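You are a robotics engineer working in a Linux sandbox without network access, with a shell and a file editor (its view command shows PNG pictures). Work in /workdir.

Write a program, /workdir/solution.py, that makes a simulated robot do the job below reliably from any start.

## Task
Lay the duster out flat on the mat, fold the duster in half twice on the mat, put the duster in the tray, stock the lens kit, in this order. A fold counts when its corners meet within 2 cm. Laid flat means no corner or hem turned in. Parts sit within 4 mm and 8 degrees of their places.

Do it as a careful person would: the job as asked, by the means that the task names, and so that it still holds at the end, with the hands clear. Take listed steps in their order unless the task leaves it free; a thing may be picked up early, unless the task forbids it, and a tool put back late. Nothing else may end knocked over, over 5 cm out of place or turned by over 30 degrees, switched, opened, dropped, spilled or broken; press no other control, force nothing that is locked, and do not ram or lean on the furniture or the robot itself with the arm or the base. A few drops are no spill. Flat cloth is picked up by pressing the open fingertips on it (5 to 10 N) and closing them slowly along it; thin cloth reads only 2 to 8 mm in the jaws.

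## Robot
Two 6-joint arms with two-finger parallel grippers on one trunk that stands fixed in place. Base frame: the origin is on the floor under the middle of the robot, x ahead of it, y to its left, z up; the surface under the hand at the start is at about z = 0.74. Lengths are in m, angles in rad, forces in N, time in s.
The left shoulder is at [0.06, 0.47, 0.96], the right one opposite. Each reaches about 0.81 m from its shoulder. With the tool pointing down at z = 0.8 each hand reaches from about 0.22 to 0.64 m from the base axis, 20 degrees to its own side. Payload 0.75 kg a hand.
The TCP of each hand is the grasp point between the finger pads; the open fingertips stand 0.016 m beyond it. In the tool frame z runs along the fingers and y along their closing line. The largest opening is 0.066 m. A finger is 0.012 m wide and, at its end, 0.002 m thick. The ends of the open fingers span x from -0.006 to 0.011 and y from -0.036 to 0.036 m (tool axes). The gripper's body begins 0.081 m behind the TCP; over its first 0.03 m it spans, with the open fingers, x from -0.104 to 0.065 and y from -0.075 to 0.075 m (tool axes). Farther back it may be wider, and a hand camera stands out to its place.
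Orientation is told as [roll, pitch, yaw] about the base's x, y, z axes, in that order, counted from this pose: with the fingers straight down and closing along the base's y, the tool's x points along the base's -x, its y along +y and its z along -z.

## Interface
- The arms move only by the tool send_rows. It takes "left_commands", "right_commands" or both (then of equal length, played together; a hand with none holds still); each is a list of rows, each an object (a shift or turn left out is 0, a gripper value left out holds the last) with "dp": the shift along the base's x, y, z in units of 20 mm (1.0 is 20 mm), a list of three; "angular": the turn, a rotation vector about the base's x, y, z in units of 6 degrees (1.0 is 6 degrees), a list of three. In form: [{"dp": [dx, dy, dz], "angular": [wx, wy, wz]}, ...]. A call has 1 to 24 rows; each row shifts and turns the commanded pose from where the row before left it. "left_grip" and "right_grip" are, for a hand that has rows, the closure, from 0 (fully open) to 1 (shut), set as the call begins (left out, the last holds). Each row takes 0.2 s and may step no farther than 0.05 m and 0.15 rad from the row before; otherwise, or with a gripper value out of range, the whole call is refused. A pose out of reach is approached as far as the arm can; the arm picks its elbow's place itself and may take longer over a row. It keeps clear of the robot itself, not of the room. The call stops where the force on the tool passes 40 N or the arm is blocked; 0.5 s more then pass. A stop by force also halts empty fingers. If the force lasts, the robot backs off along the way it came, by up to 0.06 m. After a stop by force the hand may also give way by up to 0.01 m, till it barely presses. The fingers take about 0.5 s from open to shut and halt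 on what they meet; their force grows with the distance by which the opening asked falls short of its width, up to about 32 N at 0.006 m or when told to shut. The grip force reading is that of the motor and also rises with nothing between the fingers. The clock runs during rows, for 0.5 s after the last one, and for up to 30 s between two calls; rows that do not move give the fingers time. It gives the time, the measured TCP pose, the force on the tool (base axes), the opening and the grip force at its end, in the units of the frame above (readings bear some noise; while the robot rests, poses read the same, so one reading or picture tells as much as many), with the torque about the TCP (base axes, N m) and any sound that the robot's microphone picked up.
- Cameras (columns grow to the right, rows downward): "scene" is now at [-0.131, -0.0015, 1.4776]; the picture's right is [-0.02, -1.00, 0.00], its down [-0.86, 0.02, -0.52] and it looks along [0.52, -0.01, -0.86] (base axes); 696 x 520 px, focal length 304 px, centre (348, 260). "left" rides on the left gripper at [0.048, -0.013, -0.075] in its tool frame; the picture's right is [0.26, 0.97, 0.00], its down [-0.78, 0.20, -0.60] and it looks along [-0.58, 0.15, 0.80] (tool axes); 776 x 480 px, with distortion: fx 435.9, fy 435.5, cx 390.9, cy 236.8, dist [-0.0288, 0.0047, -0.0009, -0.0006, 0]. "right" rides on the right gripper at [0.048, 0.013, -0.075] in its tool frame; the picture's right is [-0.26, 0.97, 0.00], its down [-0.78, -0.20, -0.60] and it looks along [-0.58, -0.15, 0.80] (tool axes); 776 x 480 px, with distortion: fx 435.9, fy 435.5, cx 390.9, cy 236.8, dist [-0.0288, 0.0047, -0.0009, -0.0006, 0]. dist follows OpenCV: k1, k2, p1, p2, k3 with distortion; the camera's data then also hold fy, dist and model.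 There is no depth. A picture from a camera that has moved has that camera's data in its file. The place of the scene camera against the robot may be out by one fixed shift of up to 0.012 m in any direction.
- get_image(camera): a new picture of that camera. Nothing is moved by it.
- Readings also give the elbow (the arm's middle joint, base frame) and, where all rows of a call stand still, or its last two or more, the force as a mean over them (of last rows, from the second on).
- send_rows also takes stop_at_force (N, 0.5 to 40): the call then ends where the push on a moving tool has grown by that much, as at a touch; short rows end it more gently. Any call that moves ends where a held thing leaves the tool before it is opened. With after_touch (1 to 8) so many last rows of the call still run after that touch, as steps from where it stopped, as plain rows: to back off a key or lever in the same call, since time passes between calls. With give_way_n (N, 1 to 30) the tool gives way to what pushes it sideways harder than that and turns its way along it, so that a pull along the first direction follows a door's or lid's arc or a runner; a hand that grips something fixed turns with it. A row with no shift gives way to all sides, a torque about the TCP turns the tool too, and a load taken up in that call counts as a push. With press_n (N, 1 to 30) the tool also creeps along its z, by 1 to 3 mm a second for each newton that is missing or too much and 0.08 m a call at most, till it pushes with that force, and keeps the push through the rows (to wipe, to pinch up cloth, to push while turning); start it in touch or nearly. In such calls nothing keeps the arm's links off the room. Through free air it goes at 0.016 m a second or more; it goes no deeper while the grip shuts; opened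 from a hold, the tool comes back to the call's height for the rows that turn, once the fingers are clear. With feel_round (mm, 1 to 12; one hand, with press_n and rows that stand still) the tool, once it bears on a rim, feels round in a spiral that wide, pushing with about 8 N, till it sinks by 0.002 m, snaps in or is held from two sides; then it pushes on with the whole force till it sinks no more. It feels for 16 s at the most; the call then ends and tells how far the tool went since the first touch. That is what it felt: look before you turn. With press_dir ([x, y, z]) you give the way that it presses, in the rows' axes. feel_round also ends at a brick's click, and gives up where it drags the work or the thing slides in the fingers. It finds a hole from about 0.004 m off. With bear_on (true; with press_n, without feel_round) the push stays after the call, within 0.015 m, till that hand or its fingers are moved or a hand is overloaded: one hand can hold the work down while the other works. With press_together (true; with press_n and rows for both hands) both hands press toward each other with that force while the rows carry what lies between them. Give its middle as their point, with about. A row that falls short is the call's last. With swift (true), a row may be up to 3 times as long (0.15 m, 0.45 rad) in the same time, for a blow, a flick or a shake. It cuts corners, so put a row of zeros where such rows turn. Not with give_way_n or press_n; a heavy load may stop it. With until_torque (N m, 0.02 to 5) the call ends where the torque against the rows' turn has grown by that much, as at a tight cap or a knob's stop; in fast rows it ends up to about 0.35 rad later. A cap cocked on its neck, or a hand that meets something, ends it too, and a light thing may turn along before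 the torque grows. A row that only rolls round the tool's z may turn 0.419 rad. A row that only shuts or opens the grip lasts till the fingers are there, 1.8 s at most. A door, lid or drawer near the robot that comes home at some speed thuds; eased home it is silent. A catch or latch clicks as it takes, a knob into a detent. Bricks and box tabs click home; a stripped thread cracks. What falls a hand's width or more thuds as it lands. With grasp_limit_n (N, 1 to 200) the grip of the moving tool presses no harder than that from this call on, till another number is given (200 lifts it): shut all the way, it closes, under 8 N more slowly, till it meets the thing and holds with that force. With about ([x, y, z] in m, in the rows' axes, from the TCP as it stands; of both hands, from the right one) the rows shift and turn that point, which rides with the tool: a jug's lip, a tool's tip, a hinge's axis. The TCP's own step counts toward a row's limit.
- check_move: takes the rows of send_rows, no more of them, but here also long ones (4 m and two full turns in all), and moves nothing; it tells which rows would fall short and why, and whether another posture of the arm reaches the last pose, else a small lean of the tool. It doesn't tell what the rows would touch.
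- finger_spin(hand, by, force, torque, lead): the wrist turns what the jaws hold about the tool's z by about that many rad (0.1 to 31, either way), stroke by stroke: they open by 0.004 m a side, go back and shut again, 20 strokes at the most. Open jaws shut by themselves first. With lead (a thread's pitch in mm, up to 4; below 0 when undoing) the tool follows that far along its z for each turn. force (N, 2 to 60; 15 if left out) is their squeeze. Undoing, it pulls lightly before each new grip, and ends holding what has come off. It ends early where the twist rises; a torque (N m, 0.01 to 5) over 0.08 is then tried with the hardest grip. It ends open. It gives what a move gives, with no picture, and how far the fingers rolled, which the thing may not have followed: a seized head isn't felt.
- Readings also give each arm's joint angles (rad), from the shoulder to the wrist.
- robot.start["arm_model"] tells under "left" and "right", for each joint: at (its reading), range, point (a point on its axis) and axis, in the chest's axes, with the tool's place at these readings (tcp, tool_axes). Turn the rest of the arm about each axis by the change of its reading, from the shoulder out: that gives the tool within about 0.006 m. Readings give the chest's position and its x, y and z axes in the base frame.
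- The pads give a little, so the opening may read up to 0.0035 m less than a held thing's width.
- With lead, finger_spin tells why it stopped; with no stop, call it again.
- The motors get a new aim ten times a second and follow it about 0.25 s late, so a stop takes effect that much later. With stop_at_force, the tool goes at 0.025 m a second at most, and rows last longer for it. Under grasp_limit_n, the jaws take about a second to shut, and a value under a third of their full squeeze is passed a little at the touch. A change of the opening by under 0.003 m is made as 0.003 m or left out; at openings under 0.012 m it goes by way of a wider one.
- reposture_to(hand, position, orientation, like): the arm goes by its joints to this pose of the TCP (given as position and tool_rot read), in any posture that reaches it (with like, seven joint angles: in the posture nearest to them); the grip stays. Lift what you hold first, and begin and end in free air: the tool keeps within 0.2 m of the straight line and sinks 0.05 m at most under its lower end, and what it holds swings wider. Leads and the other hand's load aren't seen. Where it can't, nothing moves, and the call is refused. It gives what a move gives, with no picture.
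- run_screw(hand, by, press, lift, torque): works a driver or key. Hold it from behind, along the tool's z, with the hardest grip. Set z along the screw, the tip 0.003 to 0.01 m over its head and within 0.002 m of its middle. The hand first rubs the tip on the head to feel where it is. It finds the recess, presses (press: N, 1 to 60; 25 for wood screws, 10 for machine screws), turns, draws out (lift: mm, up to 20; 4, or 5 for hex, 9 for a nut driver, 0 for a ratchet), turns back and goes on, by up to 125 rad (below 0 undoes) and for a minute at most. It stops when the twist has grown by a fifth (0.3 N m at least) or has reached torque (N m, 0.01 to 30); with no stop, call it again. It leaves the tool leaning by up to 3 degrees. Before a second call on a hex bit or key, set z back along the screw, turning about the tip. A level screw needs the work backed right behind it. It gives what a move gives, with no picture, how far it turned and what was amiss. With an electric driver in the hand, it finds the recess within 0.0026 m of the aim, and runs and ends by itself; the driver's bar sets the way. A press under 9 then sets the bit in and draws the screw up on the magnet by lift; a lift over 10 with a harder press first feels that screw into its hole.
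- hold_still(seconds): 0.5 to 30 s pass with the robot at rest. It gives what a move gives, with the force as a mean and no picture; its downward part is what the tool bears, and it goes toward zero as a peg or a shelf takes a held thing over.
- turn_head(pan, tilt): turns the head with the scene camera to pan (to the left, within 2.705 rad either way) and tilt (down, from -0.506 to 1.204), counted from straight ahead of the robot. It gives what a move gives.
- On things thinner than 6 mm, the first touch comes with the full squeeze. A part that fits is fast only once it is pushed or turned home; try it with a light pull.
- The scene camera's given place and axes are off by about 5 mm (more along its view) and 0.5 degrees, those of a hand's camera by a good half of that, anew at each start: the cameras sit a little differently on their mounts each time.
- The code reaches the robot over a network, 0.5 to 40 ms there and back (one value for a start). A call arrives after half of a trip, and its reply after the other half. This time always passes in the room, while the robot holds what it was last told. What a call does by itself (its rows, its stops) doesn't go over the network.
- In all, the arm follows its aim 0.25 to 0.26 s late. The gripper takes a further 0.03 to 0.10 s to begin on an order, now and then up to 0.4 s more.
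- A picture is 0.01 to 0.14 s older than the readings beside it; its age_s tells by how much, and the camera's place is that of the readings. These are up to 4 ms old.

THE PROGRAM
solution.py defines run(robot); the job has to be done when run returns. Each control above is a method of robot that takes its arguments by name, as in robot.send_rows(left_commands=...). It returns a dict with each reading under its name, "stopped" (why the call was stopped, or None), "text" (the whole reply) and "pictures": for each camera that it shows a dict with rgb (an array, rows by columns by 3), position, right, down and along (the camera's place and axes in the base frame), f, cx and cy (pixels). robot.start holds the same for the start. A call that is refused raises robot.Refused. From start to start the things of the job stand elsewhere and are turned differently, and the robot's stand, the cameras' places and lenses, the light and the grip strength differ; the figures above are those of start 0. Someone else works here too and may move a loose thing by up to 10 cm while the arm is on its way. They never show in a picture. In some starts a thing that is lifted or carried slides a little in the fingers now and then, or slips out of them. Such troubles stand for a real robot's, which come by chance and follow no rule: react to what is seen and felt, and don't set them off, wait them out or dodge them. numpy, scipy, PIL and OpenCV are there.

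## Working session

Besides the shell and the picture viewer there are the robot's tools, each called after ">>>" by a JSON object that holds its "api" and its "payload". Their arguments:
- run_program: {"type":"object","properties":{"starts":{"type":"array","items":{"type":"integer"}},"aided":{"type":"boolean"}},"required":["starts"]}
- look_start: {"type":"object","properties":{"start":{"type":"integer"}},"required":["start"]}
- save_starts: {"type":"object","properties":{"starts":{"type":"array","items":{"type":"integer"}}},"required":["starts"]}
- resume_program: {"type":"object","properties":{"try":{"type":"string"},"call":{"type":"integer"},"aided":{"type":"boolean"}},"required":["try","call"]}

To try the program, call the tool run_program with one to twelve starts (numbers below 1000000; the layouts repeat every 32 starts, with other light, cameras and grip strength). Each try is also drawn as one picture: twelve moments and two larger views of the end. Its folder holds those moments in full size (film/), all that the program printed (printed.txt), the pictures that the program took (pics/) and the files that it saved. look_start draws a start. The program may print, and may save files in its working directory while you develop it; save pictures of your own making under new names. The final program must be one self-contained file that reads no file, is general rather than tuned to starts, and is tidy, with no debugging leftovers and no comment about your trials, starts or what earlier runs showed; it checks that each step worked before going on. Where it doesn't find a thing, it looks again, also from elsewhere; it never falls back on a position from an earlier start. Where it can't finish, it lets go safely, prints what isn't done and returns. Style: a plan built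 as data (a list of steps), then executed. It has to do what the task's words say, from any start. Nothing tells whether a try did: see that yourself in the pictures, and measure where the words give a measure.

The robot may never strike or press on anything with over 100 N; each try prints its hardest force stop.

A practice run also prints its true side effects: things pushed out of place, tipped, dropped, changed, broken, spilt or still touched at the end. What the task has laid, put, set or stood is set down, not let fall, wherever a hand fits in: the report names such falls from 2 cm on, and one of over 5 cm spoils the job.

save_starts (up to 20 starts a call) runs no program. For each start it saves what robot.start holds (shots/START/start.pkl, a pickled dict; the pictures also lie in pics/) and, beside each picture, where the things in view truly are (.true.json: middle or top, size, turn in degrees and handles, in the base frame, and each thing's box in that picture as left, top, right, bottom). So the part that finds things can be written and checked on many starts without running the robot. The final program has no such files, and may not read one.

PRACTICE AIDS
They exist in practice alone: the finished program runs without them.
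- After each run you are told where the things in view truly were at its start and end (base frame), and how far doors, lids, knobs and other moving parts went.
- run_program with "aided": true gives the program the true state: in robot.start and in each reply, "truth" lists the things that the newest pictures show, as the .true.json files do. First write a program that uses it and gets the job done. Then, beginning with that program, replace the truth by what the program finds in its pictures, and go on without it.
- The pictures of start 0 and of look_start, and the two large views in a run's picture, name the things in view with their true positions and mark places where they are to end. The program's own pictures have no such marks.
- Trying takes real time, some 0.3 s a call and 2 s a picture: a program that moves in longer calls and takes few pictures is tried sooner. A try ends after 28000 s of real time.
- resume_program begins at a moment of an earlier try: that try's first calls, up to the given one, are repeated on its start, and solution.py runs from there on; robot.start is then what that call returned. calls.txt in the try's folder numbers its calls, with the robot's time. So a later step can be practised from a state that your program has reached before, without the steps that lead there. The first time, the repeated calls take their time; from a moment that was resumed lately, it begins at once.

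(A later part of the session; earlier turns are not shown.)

```bash
cd /workdir; for s in 72 94 64 65 66 68 69 70 71 74 76 77; do echo "== $s"; grep -E "^(STEP|DONE|FAILED|TROUBLE|R )" runs/126_start$s/log.txt | grep -v "^STEP" | cut -c1-210; done
```

```text
== 72
FAILED lay the duster out flat 257.0 180 [[309.0, 313.0, 443.0], 0.97, 0.752]
FAILED lay the duster out flat 257.0 184 [[309.0, 313.0, 443.0], 0.97, 0.752]
DONE lay the duster out flat 257.0 188 [[309.0, 313.0, 443.0], 0.97, 0.752]
R flat [[0.648, 0.356, 0.744], [0.643, 0.047, 0.751], [0.339, 0.038, 0.741], [0.335, 0.344, 0.749]]
R hung [[0.623, 0.251, 0.783], [0.311, 0.257, 0.783], [0.305, 0.276, 0.806], [0.611, 0.277, 0.784]] 0.2806 0.2855 [[-0.0, 20.0, -4.0], [-11.0, 29.0, 60.0]]
R down 229 [[0.619, 0.201, 0.741], [0.307, 0.204, 0.741], [0.3, 0.198, 0.741], [0.608, 0.227, 0.746]] 0.2818 [0.632, 0.087, 0.752] [0.35, 0.087, 0.759] [[-1.0, 40.0, -1.0], [-10.0, 5.0, 20.0]]
TROUBLE 236 the duster is not where it was 
FAILED fold the duster once 316.2 236 [[28.0, 309.0, 318.0], 0.46, 0.78]
== 94
DONE lay the duster out flat 255.5 185 [[307.0, 311.0, 441.0], 0.97, 0.755]
R flat [[0.596, 0.395, 0.743], [0.289, 0.399, 0.754], [0.28, 0.088, 0.747], [0.583, 0.09, 0.741]]
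R hung [[0.575, 0.294, 0.781], [0.56, 0.318, 0.797], [0.271, 0.322, 0.831], [0.272, 0.305, 0.794]] 0.2814 0.2896 [[-0.0, 10.0, 0.0], [-0.0, 25.0, 61.0]]
R down 234 [[0.574, 0.247, 0.741], [0.57, 0.244, 0.756], [0.261, 0.225, 0.748], [0.267, 0.246, 0.741]] 0.2896 [0.586, 0.106, 0.75] [0.296, 0.112, 0.751] [[-1.0, 25.0, 9.0], [0.0, 5.0, 19.0]]
R doubled 245 [[0.564, 0.23, 0.741], [0.555, 0.227, 0.755], [0.247, 0.244, 0.748], [0.262, 0.253, 0.741]] [[17.0, 308.0, 317.0], 0.46, 0.766] [0.566, 0.225] [0.25, 0.236] [0.273, 0.116, 0.749] seen [12, 23, 0, 
FAILED fold the duster once 328.4 245 [[17.0, 308.0, 317.0], 0.46, 0.766]
== 64
DONE lay the duster out flat 401.9 288 [[313.0, 316.0, 441.0], 0.95, 0.756]
R flat [[0.286, -0.092, 0.747], [0.597, -0.063, 0.753], [0.586, 0.231, 0.744], [0.27, 0.221, 0.741]]
R hung [[0.281, 0.292, 0.787], [0.287, 0.263, 0.78], [0.593, 0.259, 0.778], [0.591, 0.261, 0.779]] 0.2985 0.3001 [[-0.0, 12.0, -1.0], [-0.0, 24.0, 59.0]]
R down 326 [[0.284, 0.226, 0.751], [0.282, 0.228, 0.741], [0.596, 0.23, 0.741], [0.596, 0.228, 0.743]] 0.3 [0.601, 0.087, 0.751] [0.301, 0.088, 0.753] [[-0.0, 31.0, 5.0], [-0.0, 5.0, 20.0]]
R doubled 337 [[0.275, 0.232, 0.746], [0.276, 0.232, 0.741], [0.589, 0.222, 0.741], [0.588, 0.22, 0.743]] [[2.0, 313.0, 314.0], 0.5, 0.766] [0.59, 0.22] [0.278, 0.23] [0.288, 0.093, 0.754] seen [1, 2, -4, 128, 
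DONE fold the duster once 461.6 337 [[2.0, 313.0, 314.0], 0.5, 0.766]
R at 352 [0.316, 0.191, 0.761] [0.315, 0.191, 0.761] [0.356, 0.144, 0.835] [[0.285, 0.237, 0.758], [0.275, 0.225, 0.75], [0.588, 0.221, 0.741], [0.587, 0.219, 0.743]]
R shut 355 0.0019 0.0022 [[0.292, 0.247, 0.757], [0.291, 0.227, 0.767], [0.583, 0.222, 0.741], [0.584, 0.22, 0.743]] 0.0959
R far 359 [[0.326, 0.232, 0.905], [0.323, 0.218, 0.897], [0.461, 0.235, 0.741], [0.462, 0.234, 0.743]] [[0.335, 0.183, 0.87], [0.336, 0.092, 0.872]] [0.464, 0.231]
R over 363 [[0.421, 0.237, 0.849], [0.409, 0.224, 0.844], [0.461, 0.235, 0.741], [0.462, 0.233, 0.743]] [[0.407, 0.188, 0.817], [0.408, 0.096, 0.818]] [0.466, 0.13]
R down 369 [[0.45, 0.235, 0.783], [0.438, 0.221, 0.785], [0.461, 0.235, 0.741], [0.462, 0.235, 0.742]] [[0.429, 0.184, 0.76], [0.447, 0.094, 0.76]] [0.447, 0.094] [0.0019, 0.0022]
R end 372 [[0.478, 0.226, 0.76], [0.46, 0.222, 0.772], [0.461, 0.235, 0.741], [0.462, 0.235, 0.742]] [[18.0, 18.0, 19.0], 0.25, 0.772]
R shape [0.151, 0.163, 0.157, 0.153] [0.006, 0.01, 0.003, 0.004] 0.0109
R quartered 0.038 [[28.0, 35.0, 36.0], 0.25, 0.764] [[0.485, 0.209, 0.75], [0.463, 0.226, 0.759], [0.461, 0.236, 0.741], [0.462, 0.236, 0.742]]
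FAILED fold the duster again 521.8 387 [[28.0, 35.0, 36.0], 0.25, 0.764]
== 65
DONE lay the duster out flat 415.3 301 [[313.0, 314.0, 448.0], 0.99, 0.751]
R flat [[0.597, 0.003, 0.744], [0.593, 0.315, 0.747], [0.279, 0.319, 0.743], [0.285, 0.006, 0.744]]
R hung [[0.291, 0.263, 0.772], [0.598, 0.24, 0.782], [0.605, 0.271, 0.777], [0.292, 0.28, 0.785]] 0.2973 0.2962 [[0.0, 10.0, 0.0], [-0.0, 24.0, 59.0]]
R down 344 [[0.285, 0.226, 0.741], [0.592, 0.227, 0.741], [0.605, 0.228, 0.758], [0.292, 0.229, 0.746]] 0.2986 [0.597, 0.091, 0.749] [0.298, 0.089, 0.754] [[-0.0, 31.0, 5.0], [-0.0, 5.0, 20.0]]
R doubled 355 [[0.284, 0.226, 0.741], [0.592, 0.227, 0.741], [0.604, 0.228, 0.757], [0.292, 0.229, 0.745]] [[12.0, 312.0, 320.0], 0.5, 0.765] [0.603, 0.223] [0.283, 0.227] [0.298, 0.09, 0.755] seen [16, 6, 4, 1
DONE fold the duster once 483.5 355 [[12.0, 312.0, 320.0], 0.5, 0.765]
R at 370 [0.32, 0.189, 0.762] [0.32, 0.189, 0.761] [0.362, 0.142, 0.835] [[0.285, 0.226, 0.751], [0.592, 0.227, 0.741], [0.604, 0.227, 0.755], [0.294, 0.225, 0.753]]
R shut 373 0.0018 0.0018 [[0.288, 0.221, 0.754], [0.592, 0.227, 0.741], [0.603, 0.227, 0.756], [0.3, 0.232, 0.754]] 0.0968
R far 377 [[0.327, 0.227, 0.883], [0.48, 0.237, 0.741], [0.483, 0.238, 0.746], [0.33, 0.223, 0.893]] [[0.337, 0.182, 0.869], [0.338, 0.089, 0.877]] [0.482, 0.239]
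R over 381 [[0.428, 0.24, 0.831], [0.48, 0.237, 0.741], [0.483, 0.238, 0.746], [0.435, 0.235, 0.841]] [[0.426, 0.194, 0.817], [0.425, 0.103, 0.817]] [0.482, 0.137]
R down 387 [[0.443, 0.235, 0.78], [0.48, 0.237, 0.741], [0.483, 0.238, 0.746], [0.461, 0.235, 0.782]] [[0.446, 0.192, 0.76], [0.462, 0.103, 0.76]] [0.463, 0.102] [0.0018, 0.0018]
R end 390 [[0.476, 0.24, 0.751], [0.48, 0.237, 0.741], [0.483, 0.239, 0.744], [0.484, 0.237, 0.744]] [[5.0, 7.0, 9.0], 0.27, 0.765]
R shape [0.161, 0.164, 0.159, 0.168] [0.006, 0.01, 0.005, 0.006] 0.0069
R quartered 0.0113 [[7.0, 9.0, 11.0], 0.27, 0.765] [[0.474, 0.241, 0.749], [0.48, 0.237, 0.741], [0.483, 0.238, 0.744], [0.484, 0.237, 0.744]]
DONE fold the duster again 544.6 404 [[7.0, 9.0, 11.0], 0.27, 0.765]
== 66
DONE lay the duster out flat 259.9 189 [[314.0, 316.0, 446.0], 0.99, 0.748]
R flat [[0.335, 0.244, 0.746], [0.649, 0.24, 0.742], [0.645, -0.076, 0.742], [0.332, -0.068, 0.741]]
R hung [[0.636, 0.269, 0.784], [0.635, 0.269, 0.782], [0.327, 0.265, 0.779], [0.325, 0.283, 0.79]] 0.3014 0.3034 [[0.0, 19.0, -3.0], [-0.0, 27.0, 58.0]]
R down 230 [[0.639, 0.231, 0.749], [0.634, 0.234, 0.749], [0.318, 0.225, 0.743], [0.327, 0.227, 0.742]] 0.3032 [0.639, 0.092, 0.75] [0.336, 0.089, 0.755] [[-0.0, 40.0, -0.0], [-0.0, 5.0, 20.0]]
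R doubled 241 [[0.624, 0.222, 0.749], [0.622, 0.225, 0.748], [0.304, 0.23, 0.743], [0.314, 0.236, 0.742]] [[12.0, 318.0, 320.0], 0.49, 0.766] [0.623, 0.219] [0.305, 0.229] [0.315, 0.097, 0.755] seen [5, 14, 2, 
DONE fold the duster once 326.9 241 [[12.0, 318.0, 320.0], 0.49, 0.766]
R at 252 [0.341, 0.191, 0.763] [0.342, 0.191, 0.761] [0.381, 0.148, 0.833] [[0.623, 0.221, 0.749], [0.621, 0.224, 0.748], [0.304, 0.23, 0.748], [0.313, 0.228, 0.746]]
R shut 255 0.0021 0.0021 [[0.623, 0.221, 0.749], [0.621, 0.224, 0.748], [0.306, 0.227, 0.75], [0.315, 0.232, 0.749]] 0.0907
R far 259 [[0.504, 0.235, 0.749], [0.507, 0.233, 0.747], [0.34, 0.237, 0.877], [0.359, 0.237, 0.887]] [[0.36, 0.181, 0.869], [0.363, 0.096, 0.875]] [0.511, 0.231]
R over 263 [[0.504, 0.234, 0.749], [0.507, 0.233, 0.747], [0.46, 0.243, 0.826], [0.467, 0.238, 0.835]] [[0.456, 0.184, 0.818], [0.454, 0.1, 0.817]] [0.508, 0.134]
R down 269 [[0.504, 0.234, 0.747], [0.507, 0.233, 0.746], [0.472, 0.244, 0.768], [0.479, 0.242, 0.776]] [[0.473, 0.185, 0.76], [0.487, 0.1, 0.76]] [0.487, 0.1] [0.0021, 0.0021]
R end 272 [[0.505, 0.234, 0.746], [0.507, 0.233, 0.745], [0.486, 0.242, 0.752], [0.499, 0.24, 0.749]] [[13.0, 21.0, 23.0], 0.23, 0.772]
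R shape [0.165, 0.149, 0.157, 0.143] [0.005, 0.01, 0.007, 0.005] 0.0086
R quartered 0.0276 [[15.0, 22.0, 24.0], 0.23, 0.772] [[0.505, 0.234, 0.746], [0.507, 0.234, 0.745], [0.485, 0.244, 0.75], [0.499, 0.24, 0.748]]
FAILED fold the duster again 385.7 289 [[15.0, 22.0, 24.0], 0.23, 0.772]
== 68
DONE lay the duster out flat 227.4 166 [[314.0, 315.0, 439.0], 0.95, 0.756]
R flat [[0.589, 0.312, 0.743], [0.275, 0.315, 0.748], [0.281, 0.0, 0.746], [0.593, 0.012, 0.741]]
R hung [[0.589, 0.267, 0.778], [0.587, 0.283, 0.78], [0.275, 0.296, 0.787], [0.289, 0.296, 0.779]] 0.2952 0.2968 [[-0.0, 9.0, 0.0], [-0.0, 24.0, 59.0]]
R down 209 [[0.592, 0.236, 0.741], [0.592, 0.233, 0.751], [0.279, 0.23, 0.749], [0.28, 0.231, 0.748]] 0.3007 [0.598, 0.093, 0.748] [0.297, 0.088, 0.753] [[-0.0, 31.0, 5.0], [-0.0, 5.0, 20.0]]
R doubled 220 [[0.587, 0.232, 0.741], [0.586, 0.229, 0.75], [0.273, 0.233, 0.748], [0.277, 0.233, 0.746]] [[4.0, 313.0, 314.0], 0.5, 0.765] [0.588, 0.227] [0.275, 0.225] [0.289, 0.092, 0.755] seen [5, 1, -3, 13
DONE fold the duster once 292.2 220 [[4.0, 313.0, 314.0], 0.5, 0.765]
R at 236 [0.312, 0.186, 0.76] [0.312, 0.187, 0.761] [0.35, 0.14, 0.829] [[0.586, 0.23, 0.741], [0.585, 0.227, 0.75], [0.273, 0.234, 0.751], [0.277, 0.233, 0.748]]
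R shut 239 0.002 0.0017 [[0.586, 0.23, 0.741], [0.585, 0.228, 0.75], [0.285, 0.243, 0.757], [0.279, 0.228, 0.753]] 0.0914
R far 243 [[0.479, 0.238, 0.741], [0.476, 0.238, 0.75], [0.335, 0.232, 0.899], [0.33, 0.232, 0.879]] [[0.337, 0.176, 0.871], [0.337, 0.09, 0.873]] [0.482, 0.232]
R over 247 [[0.479, 0.238, 0.741], [0.477, 0.237, 0.749], [0.443, 0.239, 0.842], [0.437, 0.239, 0.823]] [[0.425, 0.185, 0.817], [0.427, 0.099, 0.818]] [0.488, 0.133]
R down 253 [[0.479, 0.238, 0.741], [0.481, 0.241, 0.747], [0.472, 0.234, 0.775], [0.444, 0.236, 0.765]] [[0.45, 0.181, 0.759], [0.472, 0.099, 0.763]] [0.47, 0.098] [0.002, 0.0017]
R end 256 [[0.479, 0.238, 0.741], [0.481, 0.242, 0.743], [0.496, 0.238, 0.741], [0.482, 0.241, 0.749]] [[14.0, 16.0, 17.0], 0.26, 0.762]
R shape [0.151, 0.159, 0.162, 0.163] [0.005, 0.003, 0.005, 0.003] 0.0071
R quartered 0.0172 [[17.0, 22.0, 24.0], 0.26, 0.758] [[0.479, 0.238, 0.741], [0.481, 0.242, 0.743], [0.503, 0.239, 0.741], [0.486, 0.243, 0.743]]
DONE fold the duster again 353.0 270 [[17.0, 22.0, 24.0], 0.26, 0.758]
R taken 0.0032 [[18.0, 24.0, 24.0], 0.24, 0.765] [[0.478, 0.234, 0.741], [0.478, 0.235, 0.742], [0.502, 0.231, 0.741], [0.484, 0.234, 0.743]]
R bay [0.126, 0.107] 0.0297
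FAILED put the duster in the tray 398.8 296 [[18.0, 26.0, 28.0], 0.26, 0.772]
R shape [0.076, 0.176, 0.114, 0.185] [0.008, 0.005, 0.004, 0.009] 0.006
== 69
DONE lay the duster out flat 158.0 111 [[314.0, 314.0, 442.0], 1.0, 0.752]
R flat [[0.595, 0.318, 0.741], [0.281, 0.309, 0.751], [0.29, -0.002, 0.749], [0.6, 0.004, 0.741]]
R hung [[0.603, 0.266, 0.78], [0.602, 0.281, 0.781], [0.291, 0.29, 0.785], [0.296, 0.276, 0.777]] 0.3048 0.3019 [[0.0, 12.0, -1.0], [0.0, 24.0, 59.0]]
R down 152 [[0.606, 0.226, 0.741], [0.604, 0.229, 0.751], [0.293, 0.226, 0.749], [0.291, 0.225, 0.746]] 0.304 [0.602, 0.088, 0.753] [0.298, 0.088, 0.753] [[0.0, 32.0, 4.0], [-0.0, 5.0, 20.0]]
R doubled 163 [[0.605, 0.225, 0.741], [0.602, 0.227, 0.751], [0.292, 0.227, 0.749], [0.291, 0.225, 0.745]] [[4.0, 313.0, 314.0], 0.5, 0.767] [0.601, 0.225] [0.288, 0.222] [0.296, 0.091, 0.756] seen [4, 8, -3, 1
DONE fold the duster once 222.0 163 [[4.0, 313.0, 314.0], 0.5, 0.767]
R at 174 [0.325, 0.184, 0.761] [0.325, 0.183, 0.761] [0.363, 0.141, 0.831] [[0.604, 0.225, 0.741], [0.602, 0.226, 0.751], [0.294, 0.228, 0.75], [0.293, 0.224, 0.752]]
R shut 177 0.002 0.0022 [[0.604, 0.225, 0.741], [0.602, 0.226, 0.751], [0.296, 0.223, 0.746], [0.298, 0.22, 0.754]] 0.0891
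R far 181 [[0.48, 0.235, 0.741], [0.476, 0.236, 0.751], [0.354, 0.224, 0.893], [0.321, 0.225, 0.885]] [[0.334, 0.175, 0.87], [0.338, 0.091, 0.874]] [0.479, 0.234]
R over 185 [[0.48, 0.235, 0.741], [0.476, 0.236, 0.751], [0.449, 0.239, 0.837], [0.429, 0.242, 0.831]] [[0.423, 0.188, 0.817], [0.423, 0.103, 0.817]] [0.481, 0.138]
R down 191 [[0.48, 0.235, 0.741], [0.477, 0.238, 0.746], [0.48, 0.226, 0.766], [0.432, 0.229, 0.785]] [[0.444, 0.186, 0.76], [0.463, 0.103, 0.76]] [0.462, 0.103] [0.002, 0.0022]
R end 194 [[0.48, 0.235, 0.741], [0.477, 0.238, 0.742], [0.491, 0.228, 0.741], [0.475, 0.235, 0.745]] [[13.0, 17.0, 17.0], 0.27, 0.762]
R shape [0.161, 0.157, 0.157, 0.162] [0.006, 0.007, 0.005, 0.003] 0.0072
R quartered 0.0175 [[10.0, 13.0, 17.0], 0.27, 0.762] [[0.48, 0.235, 0.741], [0.477, 0.239, 0.742], [0.49, 0.237, 0.745], [0.473, 0.241, 0.742]]
DONE fold the duster again 279.9 210 [[10.0, 13.0, 17.0], 0.27, 0.762]
R taken 0.0037 [[9.0, 13.0, 19.0], 0.22, 0.775] [[0.477, 0.231, 0.741], [0.473, 0.233, 0.742], [0.483, 0.23, 0.743], [0.464, 0.231, 0.744]]
R bay [0.116, 0.094] 0.0249
R intray 0.025 [[20.0, 22.0, 26.0], 0.2, 0.785] [[0.345, -0.058, 0.745], [0.352, -0.062, 0.746], [0.351, -0.055, 0.746], [0.343, -0.08, 0.746]]
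DONE put the duster in the tray 334.3 240 [[20.0, 22.0, 26.0], 0.2, 0.785]
DONE lay the duster out flat 546.8 384 [[314.0, 317.0, 448.0], 1.0, 0.746]
R flat [[0.605, 0.315, 0.741], [0.288, 0.322, 0.741], [0.286, 0.01, 0.741], [0.6, 0.001, 0.741]]
R hung [[0.603, 0.263, 0.776], [0.603, 0.267, 0.776], [0.292, 0.287, 0.786], [0.292, 0.28, 0.778]] 0.303 0.3019 [[-0.0, 12.0, -1.0], [-0.0, 24.0, 59.0]]
== 70
DONE lay the duster out flat 339.0 252 [[312.0, 315.0, 442.0], 1.0, 0.753]
R flat [[0.59, 0.315, 0.741], [0.278, 0.311, 0.752], [0.281, 0.0, 0.746], [0.592, 0.0, 0.741]]
R hung [[0.601, 0.257, 0.78], [0.587, 0.274, 0.783], [0.278, 0.288, 0.799], [0.294, 0.276, 0.767]] 0.293 0.2925 [[0.0, 10.0, -0.0], [-0.0, 24.0, 58.0]]
R down 303 [[0.6, 0.22, 0.741], [0.59, 0.225, 0.752], [0.276, 0.216, 0.745], [0.287, 0.23, 0.748]] 0.2929 [0.591, 0.088, 0.749] [0.298, 0.089, 0.756] [[-1.0, 30.0, 6.0], [-0.0, 5.0, 20.0]]
R doubled 314 [[0.597, 0.217, 0.741], [0.586, 0.223, 0.751], [0.272, 0.218, 0.745], [0.287, 0.231, 0.747]] [[20.0, 314.0, 325.0], 0.49, 0.766] [0.594, 0.218] [0.27, 0.218] [0.293, 0.092, 0.757] seen [3, 24, 8, 
FAILED fold the duster once 420.6 314 [[20.0, 314.0, 325.0], 0.49, 0.766]
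== 71
DONE lay the duster out flat 185.3 135 [[314.0, 316.0, 444.0], 1.0, 0.752]
R flat [[0.6, 0.242, 0.741], [0.604, -0.072, 0.743], [0.288, -0.074, 0.741], [0.291, 0.24, 0.752]]
R hung [[0.599, 0.258, 0.778], [0.289, 0.262, 0.774], [0.284, 0.287, 0.78], [0.599, 0.28, 0.783]] 0.2995 0.3011 [[-0.0, 12.0, -1.0], [0.0, 24.0, 58.0]]
R down 176 [[0.599, 0.228, 0.745], [0.285, 0.227, 0.741], [0.285, 0.228, 0.742], [0.6, 0.224, 0.754]] 0.3013 [0.6, 0.089, 0.752] [0.299, 0.088, 0.753] [[0.0, 32.0, 5.0], [-0.0, 5.0, 20.0]]
R doubled 187 [[0.592, 0.221, 0.747], [0.28, 0.231, 0.741], [0.279, 0.233, 0.742], [0.592, 0.216, 0.753]] [[5.0, 313.0, 313.0], 0.5, 0.766] [0.595, 0.217] [0.282, 0.231] [0.287, 0.094, 0.755] seen [5, 1, -2, 12
DONE fold the duster once 248.4 187 [[5.0, 313.0, 313.0], 0.5, 0.766]
R at 198 [0.318, 0.194, 0.76] [0.319, 0.193, 0.761] [0.36, 0.147, 0.836] [[0.591, 0.22, 0.747], [0.281, 0.227, 0.752], [0.279, 0.23, 0.754], [0.591, 0.216, 0.753]]
R shut 201 0.0018 0.0018 [[0.586, 0.223, 0.746], [0.289, 0.226, 0.753], [0.288, 0.235, 0.754], [0.587, 0.218, 0.753]] 0.0982
R far 205 [[0.466, 0.235, 0.745], [0.318, 0.228, 0.893], [0.326, 0.231, 0.901], [0.465, 0.232, 0.753]] [[0.336, 0.186, 0.871], [0.339, 0.094, 0.874]] [0.475, 0.232]
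R over 209 [[0.466, 0.235, 0.745], [0.421, 0.232, 0.839], [0.43, 0.232, 0.847], [0.465, 0.232, 0.753]] [[0.42, 0.188, 0.818], [0.418, 0.095, 0.818]] [0.471, 0.13]
R down 215 [[0.466, 0.236, 0.745], [0.45, 0.233, 0.774], [0.456, 0.234, 0.781], [0.465, 0.233, 0.752]] [[0.437, 0.189, 0.76], [0.45, 0.096, 0.761]] [0.45, 0.096] [0.0018, 0.0018]
R end 218 [[0.466, 0.236, 0.743], [0.465, 0.231, 0.761], [0.482, 0.223, 0.768], [0.465, 0.233, 0.752]] [[19.0, 20.0, 21.0], 0.25, 0.769]
R shape [0.156, 0.154, 0.156, 0.175] [0.022, 0.005, 0.004, 0.004] 0.0173
FAILED fold the duster again 301.1 229 [[28.0, 35.0, 36.0], 0.25, 0.762]
DONE lay the duster out flat 446.6 323 [[315.0, 317.0, 443.0], 1.0, 0.75]
R flat [[0.594, -0.075, 0.748], [0.595, 0.242, 0.741], [0.28, 0.238, 0.746], [0.287, -0.074, 0.743]]
R hung [[0.282, 0.264, 0.779], [0.596, 0.25, 0.776], [0.592, 0.267, 0.777], [0.282, 0.295, 0.789]] 0.2965 0.2974 [[-0.0, 12.0, -1.0], [-1.0, 25.0, 59.0]]
R down 360 [[0.28, 0.228, 0.741], [0.596, 0.23, 0.741], [0.597, 0.23, 0.748], [0.283, 0.228, 0.745]] 0.2992 [0.598, 0.09, 0.751] [0.299, 0.09, 0.753] [[-0.0, 31.0, 5.0], [0.0, 5.0, 21.0]]
R doubled 371 [[0.279, 0.229, 0.741], [0.594, 0.229, 0.741], [0.592, 0.227, 0.748], [0.282, 0.23, 0.744]] [[3.0, 313.0, 315.0], 0.51, 0.765] [0.597, 0.23] [0.282, 0.228] [0.294, 0.092, 0.755] seen [3, 1, -1, 13
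DONE fold the duster once 507.9 371 [[3.0, 313.0, 315.0], 0.51, 0.765]
R at 382 [0.319, 0.19, 0.762] [0.319, 0.19, 0.761] [0.36, 0.144, 0.836] [[0.279, 0.228, 0.752], [0.593, 0.228, 0.741], [0.592, 0.226, 0.748], [0.284, 0.228, 0.755]]
R shut 385 0.0018 0.0021 [[0.291, 0.229, 0.756], [0.593, 0.228, 0.741], [0.592, 0.226, 0.748], [0.291, 0.229, 0.754]] 0.0962
R far 389 [[0.317, 0.223, 0.889], [0.476, 0.238, 0.741], [0.47, 0.237, 0.748], [0.322, 0.228, 0.894]] [[0.335, 0.183, 0.87], [0.337, 0.094, 0.875]] [0.479, 0.237]
R over 393 [[0.416, 0.232, 0.838], [0.476, 0.238, 0.741], [0.47, 0.237, 0.748], [0.427, 0.235, 0.841]] [[0.424, 0.19, 0.817], [0.422, 0.1, 0.817]] [0.484, 0.135]
R down 399 [[0.439, 0.23, 0.784], [0.476, 0.238, 0.741], [0.47, 0.237, 0.748], [0.448, 0.233, 0.781]] [[0.445, 0.187, 0.761], [0.466, 0.099, 0.761]] [0.466, 0.099] [0.0018, 0.0021]
R end 402 [[0.468, 0.236, 0.762], [0.476, 0.238, 0.741], [0.47, 0.237, 0.748], [0.479, 0.236, 0.747]] [[4.0, 9.0, 11.0], 0.24, 0.769]
R shape [0.153, 0.151, 0.157, 0.153] [0.004, 0.007, 0.003, 0.004] 0.0043
R quartered 0.0245 [[11.0, 16.0, 17.0], 0.25, 0.759] [[0.47, 0.237, 0.747], [0.476, 0.238, 0.741], [0.471, 0.238, 0.745], [0.487, 0.236, 0.746]]
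FAILED fold the duster again 566.5 417 [[11.0, 16.0, 17.0], 0.25, 0.759]
== 74
DONE lay the duster out flat 358.1 256 [[316.0, 317.0, 448.0], 1.0, 0.747]
R flat [[0.582, 0.316, 0.741], [0.588, 0.003, 0.741], [0.275, -0.003, 0.741], [0.266, 0.314, 0.741]]
R hung [[0.592, 0.268, 0.776], [0.28, 0.27, 0.776], [0.279, 0.283, 0.779], [0.595, 0.269, 0.773]] 0.3014 0.3012 [[-0.0, 12.0, -1.0], [-0.0, 24.0, 59.0]]
R down 294 [[0.591, 0.233, 0.743], [0.276, 0.23, 0.741], [0.281, 0.231, 0.742], [0.594, 0.236, 0.745]] 0.3028 [0.601, 0.091, 0.75] [0.299, 0.089, 0.755] [[0.0, 32.0, 4.0], [0.0, 5.0, 20.0]]
R doubled 305 [[0.59, 0.232, 0.743], [0.275, 0.228, 0.741], [0.279, 0.23, 0.742], [0.593, 0.235, 0.744]] [[4.0, 315.0, 318.0], 0.51, 0.767] [0.602, 0.231] [0.284, 0.227] [0.297, 0.09, 0.757] seen [2, 1, 2, 141,
DONE fold the duster once 423.3 305 [[4.0, 315.0, 318.0], 0.51, 0.767]
R at 321 [0.318, 0.189, 0.758] [0.321, 0.189, 0.761] [0.361, 0.142, 0.834] [[0.59, 0.232, 0.743], [0.276, 0.223, 0.75], [0.279, 0.226, 0.749], [0.593, 0.234, 0.744]]
R shut 324 0.0021 0.0021 [[0.59, 0.232, 0.743], [0.284, 0.217, 0.753], [0.283, 0.219, 0.749], [0.593, 0.234, 0.744]] 0.0974
R far 328 [[0.463, 0.243, 0.743], [0.316, 0.224, 0.89], [0.312, 0.226, 0.895], [0.455, 0.248, 0.742]] [[0.338, 0.182, 0.876], [0.338, 0.09, 0.875]] [0.471, 0.241]
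R over 332 [[0.463, 0.243, 0.744], [0.411, 0.242, 0.828], [0.418, 0.246, 0.831], [0.455, 0.248, 0.743]] [[0.417, 0.197, 0.816], [0.414, 0.104, 0.817]] [0.483, 0.139]
R down 338 [[0.463, 0.243, 0.743], [0.427, 0.237, 0.773], [0.432, 0.244, 0.774], [0.455, 0.248, 0.742]] [[0.441, 0.192, 0.759], [0.469, 0.103, 0.761]] [0.467, 0.103] [0.0019, 0.0021]
R end 341 [[0.463, 0.243, 0.742], [0.463, 0.243, 0.746], [0.482, 0.237, 0.749], [0.455, 0.249, 0.742]] [[20.0, 20.0, 30.0], 0.26, 0.76]
R shape [0.156, 0.152, 0.163, 0.174] [0.009, 0.006, 0.004, 0.005] 0.0074
R quartered 0.0316 [[20.0, 21.0, 30.0], 0.26, 0.76] [[0.463, 0.243, 0.742], [0.462, 0.244, 0.746], [0.482, 0.238, 0.749], [0.454, 0.249, 0.742]]
FAILED fold the duster again 486.8 357 [[20.0, 21.0, 30.0], 0.26, 0.76]
== 76
DONE lay the duster out flat 232.5 163 [[309.0, 311.0, 445.0], 0.97, 0.754]
R flat [[0.283, 0.281, 0.745], [0.594, 0.277, 0.745], [0.599, -0.032, 0.741], [0.298, -0.02, 0.752]]
R hung [[0.595, 0.275, 0.778], [0.586, 0.249, 0.779], [0.281, 0.282, 0.767], [0.295, 0.295, 0.781]] 0.2997 0.2984 [[-0.0, 12.0, -1.0], [0.0, 24.0, 58.0]]
R down 206 [[0.592, 0.236, 0.746], [0.582, 0.235, 0.741], [0.271, 0.227, 0.746], [0.288, 0.221, 0.753]] 0.3001 [0.599, 0.093, 0.747] [0.299, 0.089, 0.755] [[-0.0, 31.0, 5.0], [0.0, 5.0, 20.0]]
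R doubled 217 [[0.589, 0.233, 0.746], [0.58, 0.234, 0.741], [0.269, 0.227, 0.745], [0.285, 0.221, 0.753]] [[17.0, 311.0, 320.0], 0.5, 0.765] [0.594, 0.23] [0.274, 0.227] [0.294, 0.092, 0.756] seen [2, 21, 4, 13
DONE fold the duster once 301.1 217 [[17.0, 311.0, 320.0], 0.5, 0.765]
R at 232 [0.311, 0.187, 0.761] [0.311, 0.188, 0.761] [0.35, 0.142, 0.833] [[0.588, 0.232, 0.746], [0.58, 0.233, 0.741], [0.272, 0.228, 0.751], [0.29, 0.227, 0.757]]
R shut 235 0.002 0.002 [[0.587, 0.232, 0.746], [0.58, 0.233, 0.741], [0.271, 0.223, 0.751], [0.293, 0.228, 0.757]] 0.0931
R far 239 [[0.469, 0.236, 0.746], [0.467, 0.235, 0.741], [0.321, 0.24, 0.876], [0.333, 0.228, 0.879]] [[0.332, 0.184, 0.866], [0.334, 0.095, 0.871]] [0.475, 0.236]
R over 243 [[0.469, 0.237, 0.745], [0.467, 0.235, 0.741], [0.423, 0.244, 0.829], [0.433, 0.228, 0.825]] [[0.418, 0.187, 0.817], [0.42, 0.099, 0.818]] [0.479, 0.137]
R down 249 [[0.471, 0.237, 0.745], [0.467, 0.235, 0.741], [0.439, 0.245, 0.772], [0.454, 0.23, 0.762]] [[0.443, 0.188, 0.759], [0.462, 0.102, 0.76]] [0.461, 0.101] [0.002, 0.002]
R end 252 [[0.471, 0.237, 0.742], [0.467, 0.235, 0.741], [0.466, 0.243, 0.754], [0.466, 0.234, 0.744]] [[8.0, 8.0, 9.0], 0.26, 0.765]
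R shape [0.165, 0.16, 0.158, 0.156] [0.005, 0.015, 0.004, 0.005] 0.0103
R quartered 0.007 [[7.0, 9.0, 10.0], 0.26, 0.765] [[0.47, 0.237, 0.742], [0.467, 0.235, 0.741], [0.466, 0.245, 0.746], [0.471, 0.24, 0.741]]
DONE fold the duster again 361.4 266 [[7.0, 9.0, 10.0], 0.26, 0.765]
R taken 0.0036 [[6.0, 9.0, 10.0], 0.22, 0.773] [[0.468, 0.233, 0.742], [0.466, 0.232, 0.741], [0.461, 0.24, 0.745], [0.466, 0.236, 0.742]]
R bay [0.107, 0.098] 0.0267
R intray 0.0114 [[7.0, 9.0, 9.0], 0.24, 0.772] [[0.342, -0.118, 0.746], [0.342, -0.118, 0.745], [0.336, -0.125, 0.749], [0.341, -0.12, 0.746]]
DONE put the duster in the tray 419.9 296 [[7.0, 9.0, 9.0], 0.24, 0.772]
DONE lay the duster out flat 584.5 400 [[309.0, 315.0, 445.0], 0.98, 0.755]
R flat [[0.601, -0.027, 0.741], [0.589, 0.282, 0.755], [0.285, 0.286, 0.742], [0.286, -0.023, 0.741]]
== 77
DONE lay the duster out flat 239.1 164 [[314.0, 315.0, 441.0], 1.0, 0.75]
R flat [[0.269, 0.009, 0.745], [0.272, 0.318, 0.75], [0.587, 0.314, 0.741], [0.575, 0.0, 0.749]]
R hung [[0.288, 0.287, 0.787], [0.596, 0.26, 0.779], [0.601, 0.259, 0.779], [0.289, 0.266, 0.774]] 0.303 0.3007 [[-0.0, 12.0, -1.0], [0.0, 24.0, 59.0]]
R down 204 [[0.288, 0.22, 0.748], [0.597, 0.228, 0.752], [0.601, 0.228, 0.744], [0.286, 0.228, 0.741]] 0.3025 [0.601, 0.091, 0.751] [0.298, 0.088, 0.753] [[0.0, 31.0, 5.0], [0.0, 5.0, 20.0]]
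R doubled 215 [[0.288, 0.221, 0.748], [0.597, 0.227, 0.752], [0.601, 0.228, 0.744], [0.286, 0.228, 0.741]] [[7.0, 313.0, 315.0], 0.5, 0.768] [0.603, 0.23] [0.289, 0.23] [0.298, 0.09, 0.758] seen [5, 11, -2, 140
DONE fold the duster once 303.4 215 [[7.0, 313.0, 315.0], 0.5, 0.768]
R at 227 [0.326, 0.192, 0.763] [0.326, 0.192, 0.761] [0.368, 0.143, 0.838] [[0.292, 0.224, 0.756], [0.597, 0.226, 0.752], [0.601, 0.227, 0.744], [0.286, 0.222, 0.748]]
R shut 230 0.002 0.0022 [[0.303, 0.229, 0.761], [0.596, 0.226, 0.752], [0.601, 0.227, 0.744], [0.292, 0.222, 0.753]] 0.0995
R far 234 [[0.331, 0.226, 0.894], [0.462, 0.242, 0.752], [0.469, 0.242, 0.744], [0.316, 0.225, 0.891]] [[0.335, 0.184, 0.871], [0.336, 0.088, 0.872]] [0.474, 0.243]
R over 238 [[0.428, 0.239, 0.84], [0.462, 0.242, 0.752], [0.469, 0.242, 0.744], [0.421, 0.242, 0.837]] [[0.418, 0.198, 0.818], [0.418, 0.104, 0.817]] [0.475, 0.138]
R down 244 [[0.448, 0.237, 0.776], [0.462, 0.242, 0.752], [0.469, 0.242, 0.744], [0.424, 0.232, 0.787]] [[0.439, 0.196, 0.761], [0.456, 0.103, 0.76]] [0.455, 0.103] [0.0019, 0.0022]
R end 247 [[0.479, 0.238, 0.744], [0.463, 0.242, 0.751], [0.469, 0.242, 0.744], [0.474, 0.239, 0.762]] [[6.0, 11.0, 16.0], 0.26, 0.762]
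R shape [0.157, 0.157, 0.162, 0.16] [0.006, 0.009, 0.003, 0.004] 0.0064
R quartered 0.0138 [[10.0, 16.0, 20.0], 0.26, 0.761] [[0.484, 0.236, 0.743], [0.465, 0.243, 0.747], [0.469, 0.242, 0.744], [0.475, 0.241, 0.752]]
DONE fold the duster again 362.4 263 [[10.0, 16.0, 20.0], 0.26, 0.761]
R taken 0.0026 [[12.0, 17.0, 21.0], 0.23, 0.77] [[0.484, 0.23, 0.742], [0.465, 0.239, 0.746], [0.469, 0.238, 0.742], [0.473, 0.234, 0.75]]
R bay [0.108, 0.095] 0.0273
R intray 0.0238 [[14.0, 19.0, 22.0], 0.25, 0.779] [[0.351, -0.045, 0.746], [0.34, -0.064, 0.75], [0.341, -0.061, 0.747], [0.346, -0.058, 0.755]]
DONE put the duster in the tray 416.0 293 [[14.0, 19.0, 22.0], 0.25, 0.779]
DONE lay the duster out flat 603.1 414 [[311.0, 316.0, 443.0], 0.99, 0.752]
R flat [[0.583, 0.315, 0.745], [0.267, 0.306, 0.741], [0.276, -0.004, 0.743], [0.591, 0.004, 0.741]]
```

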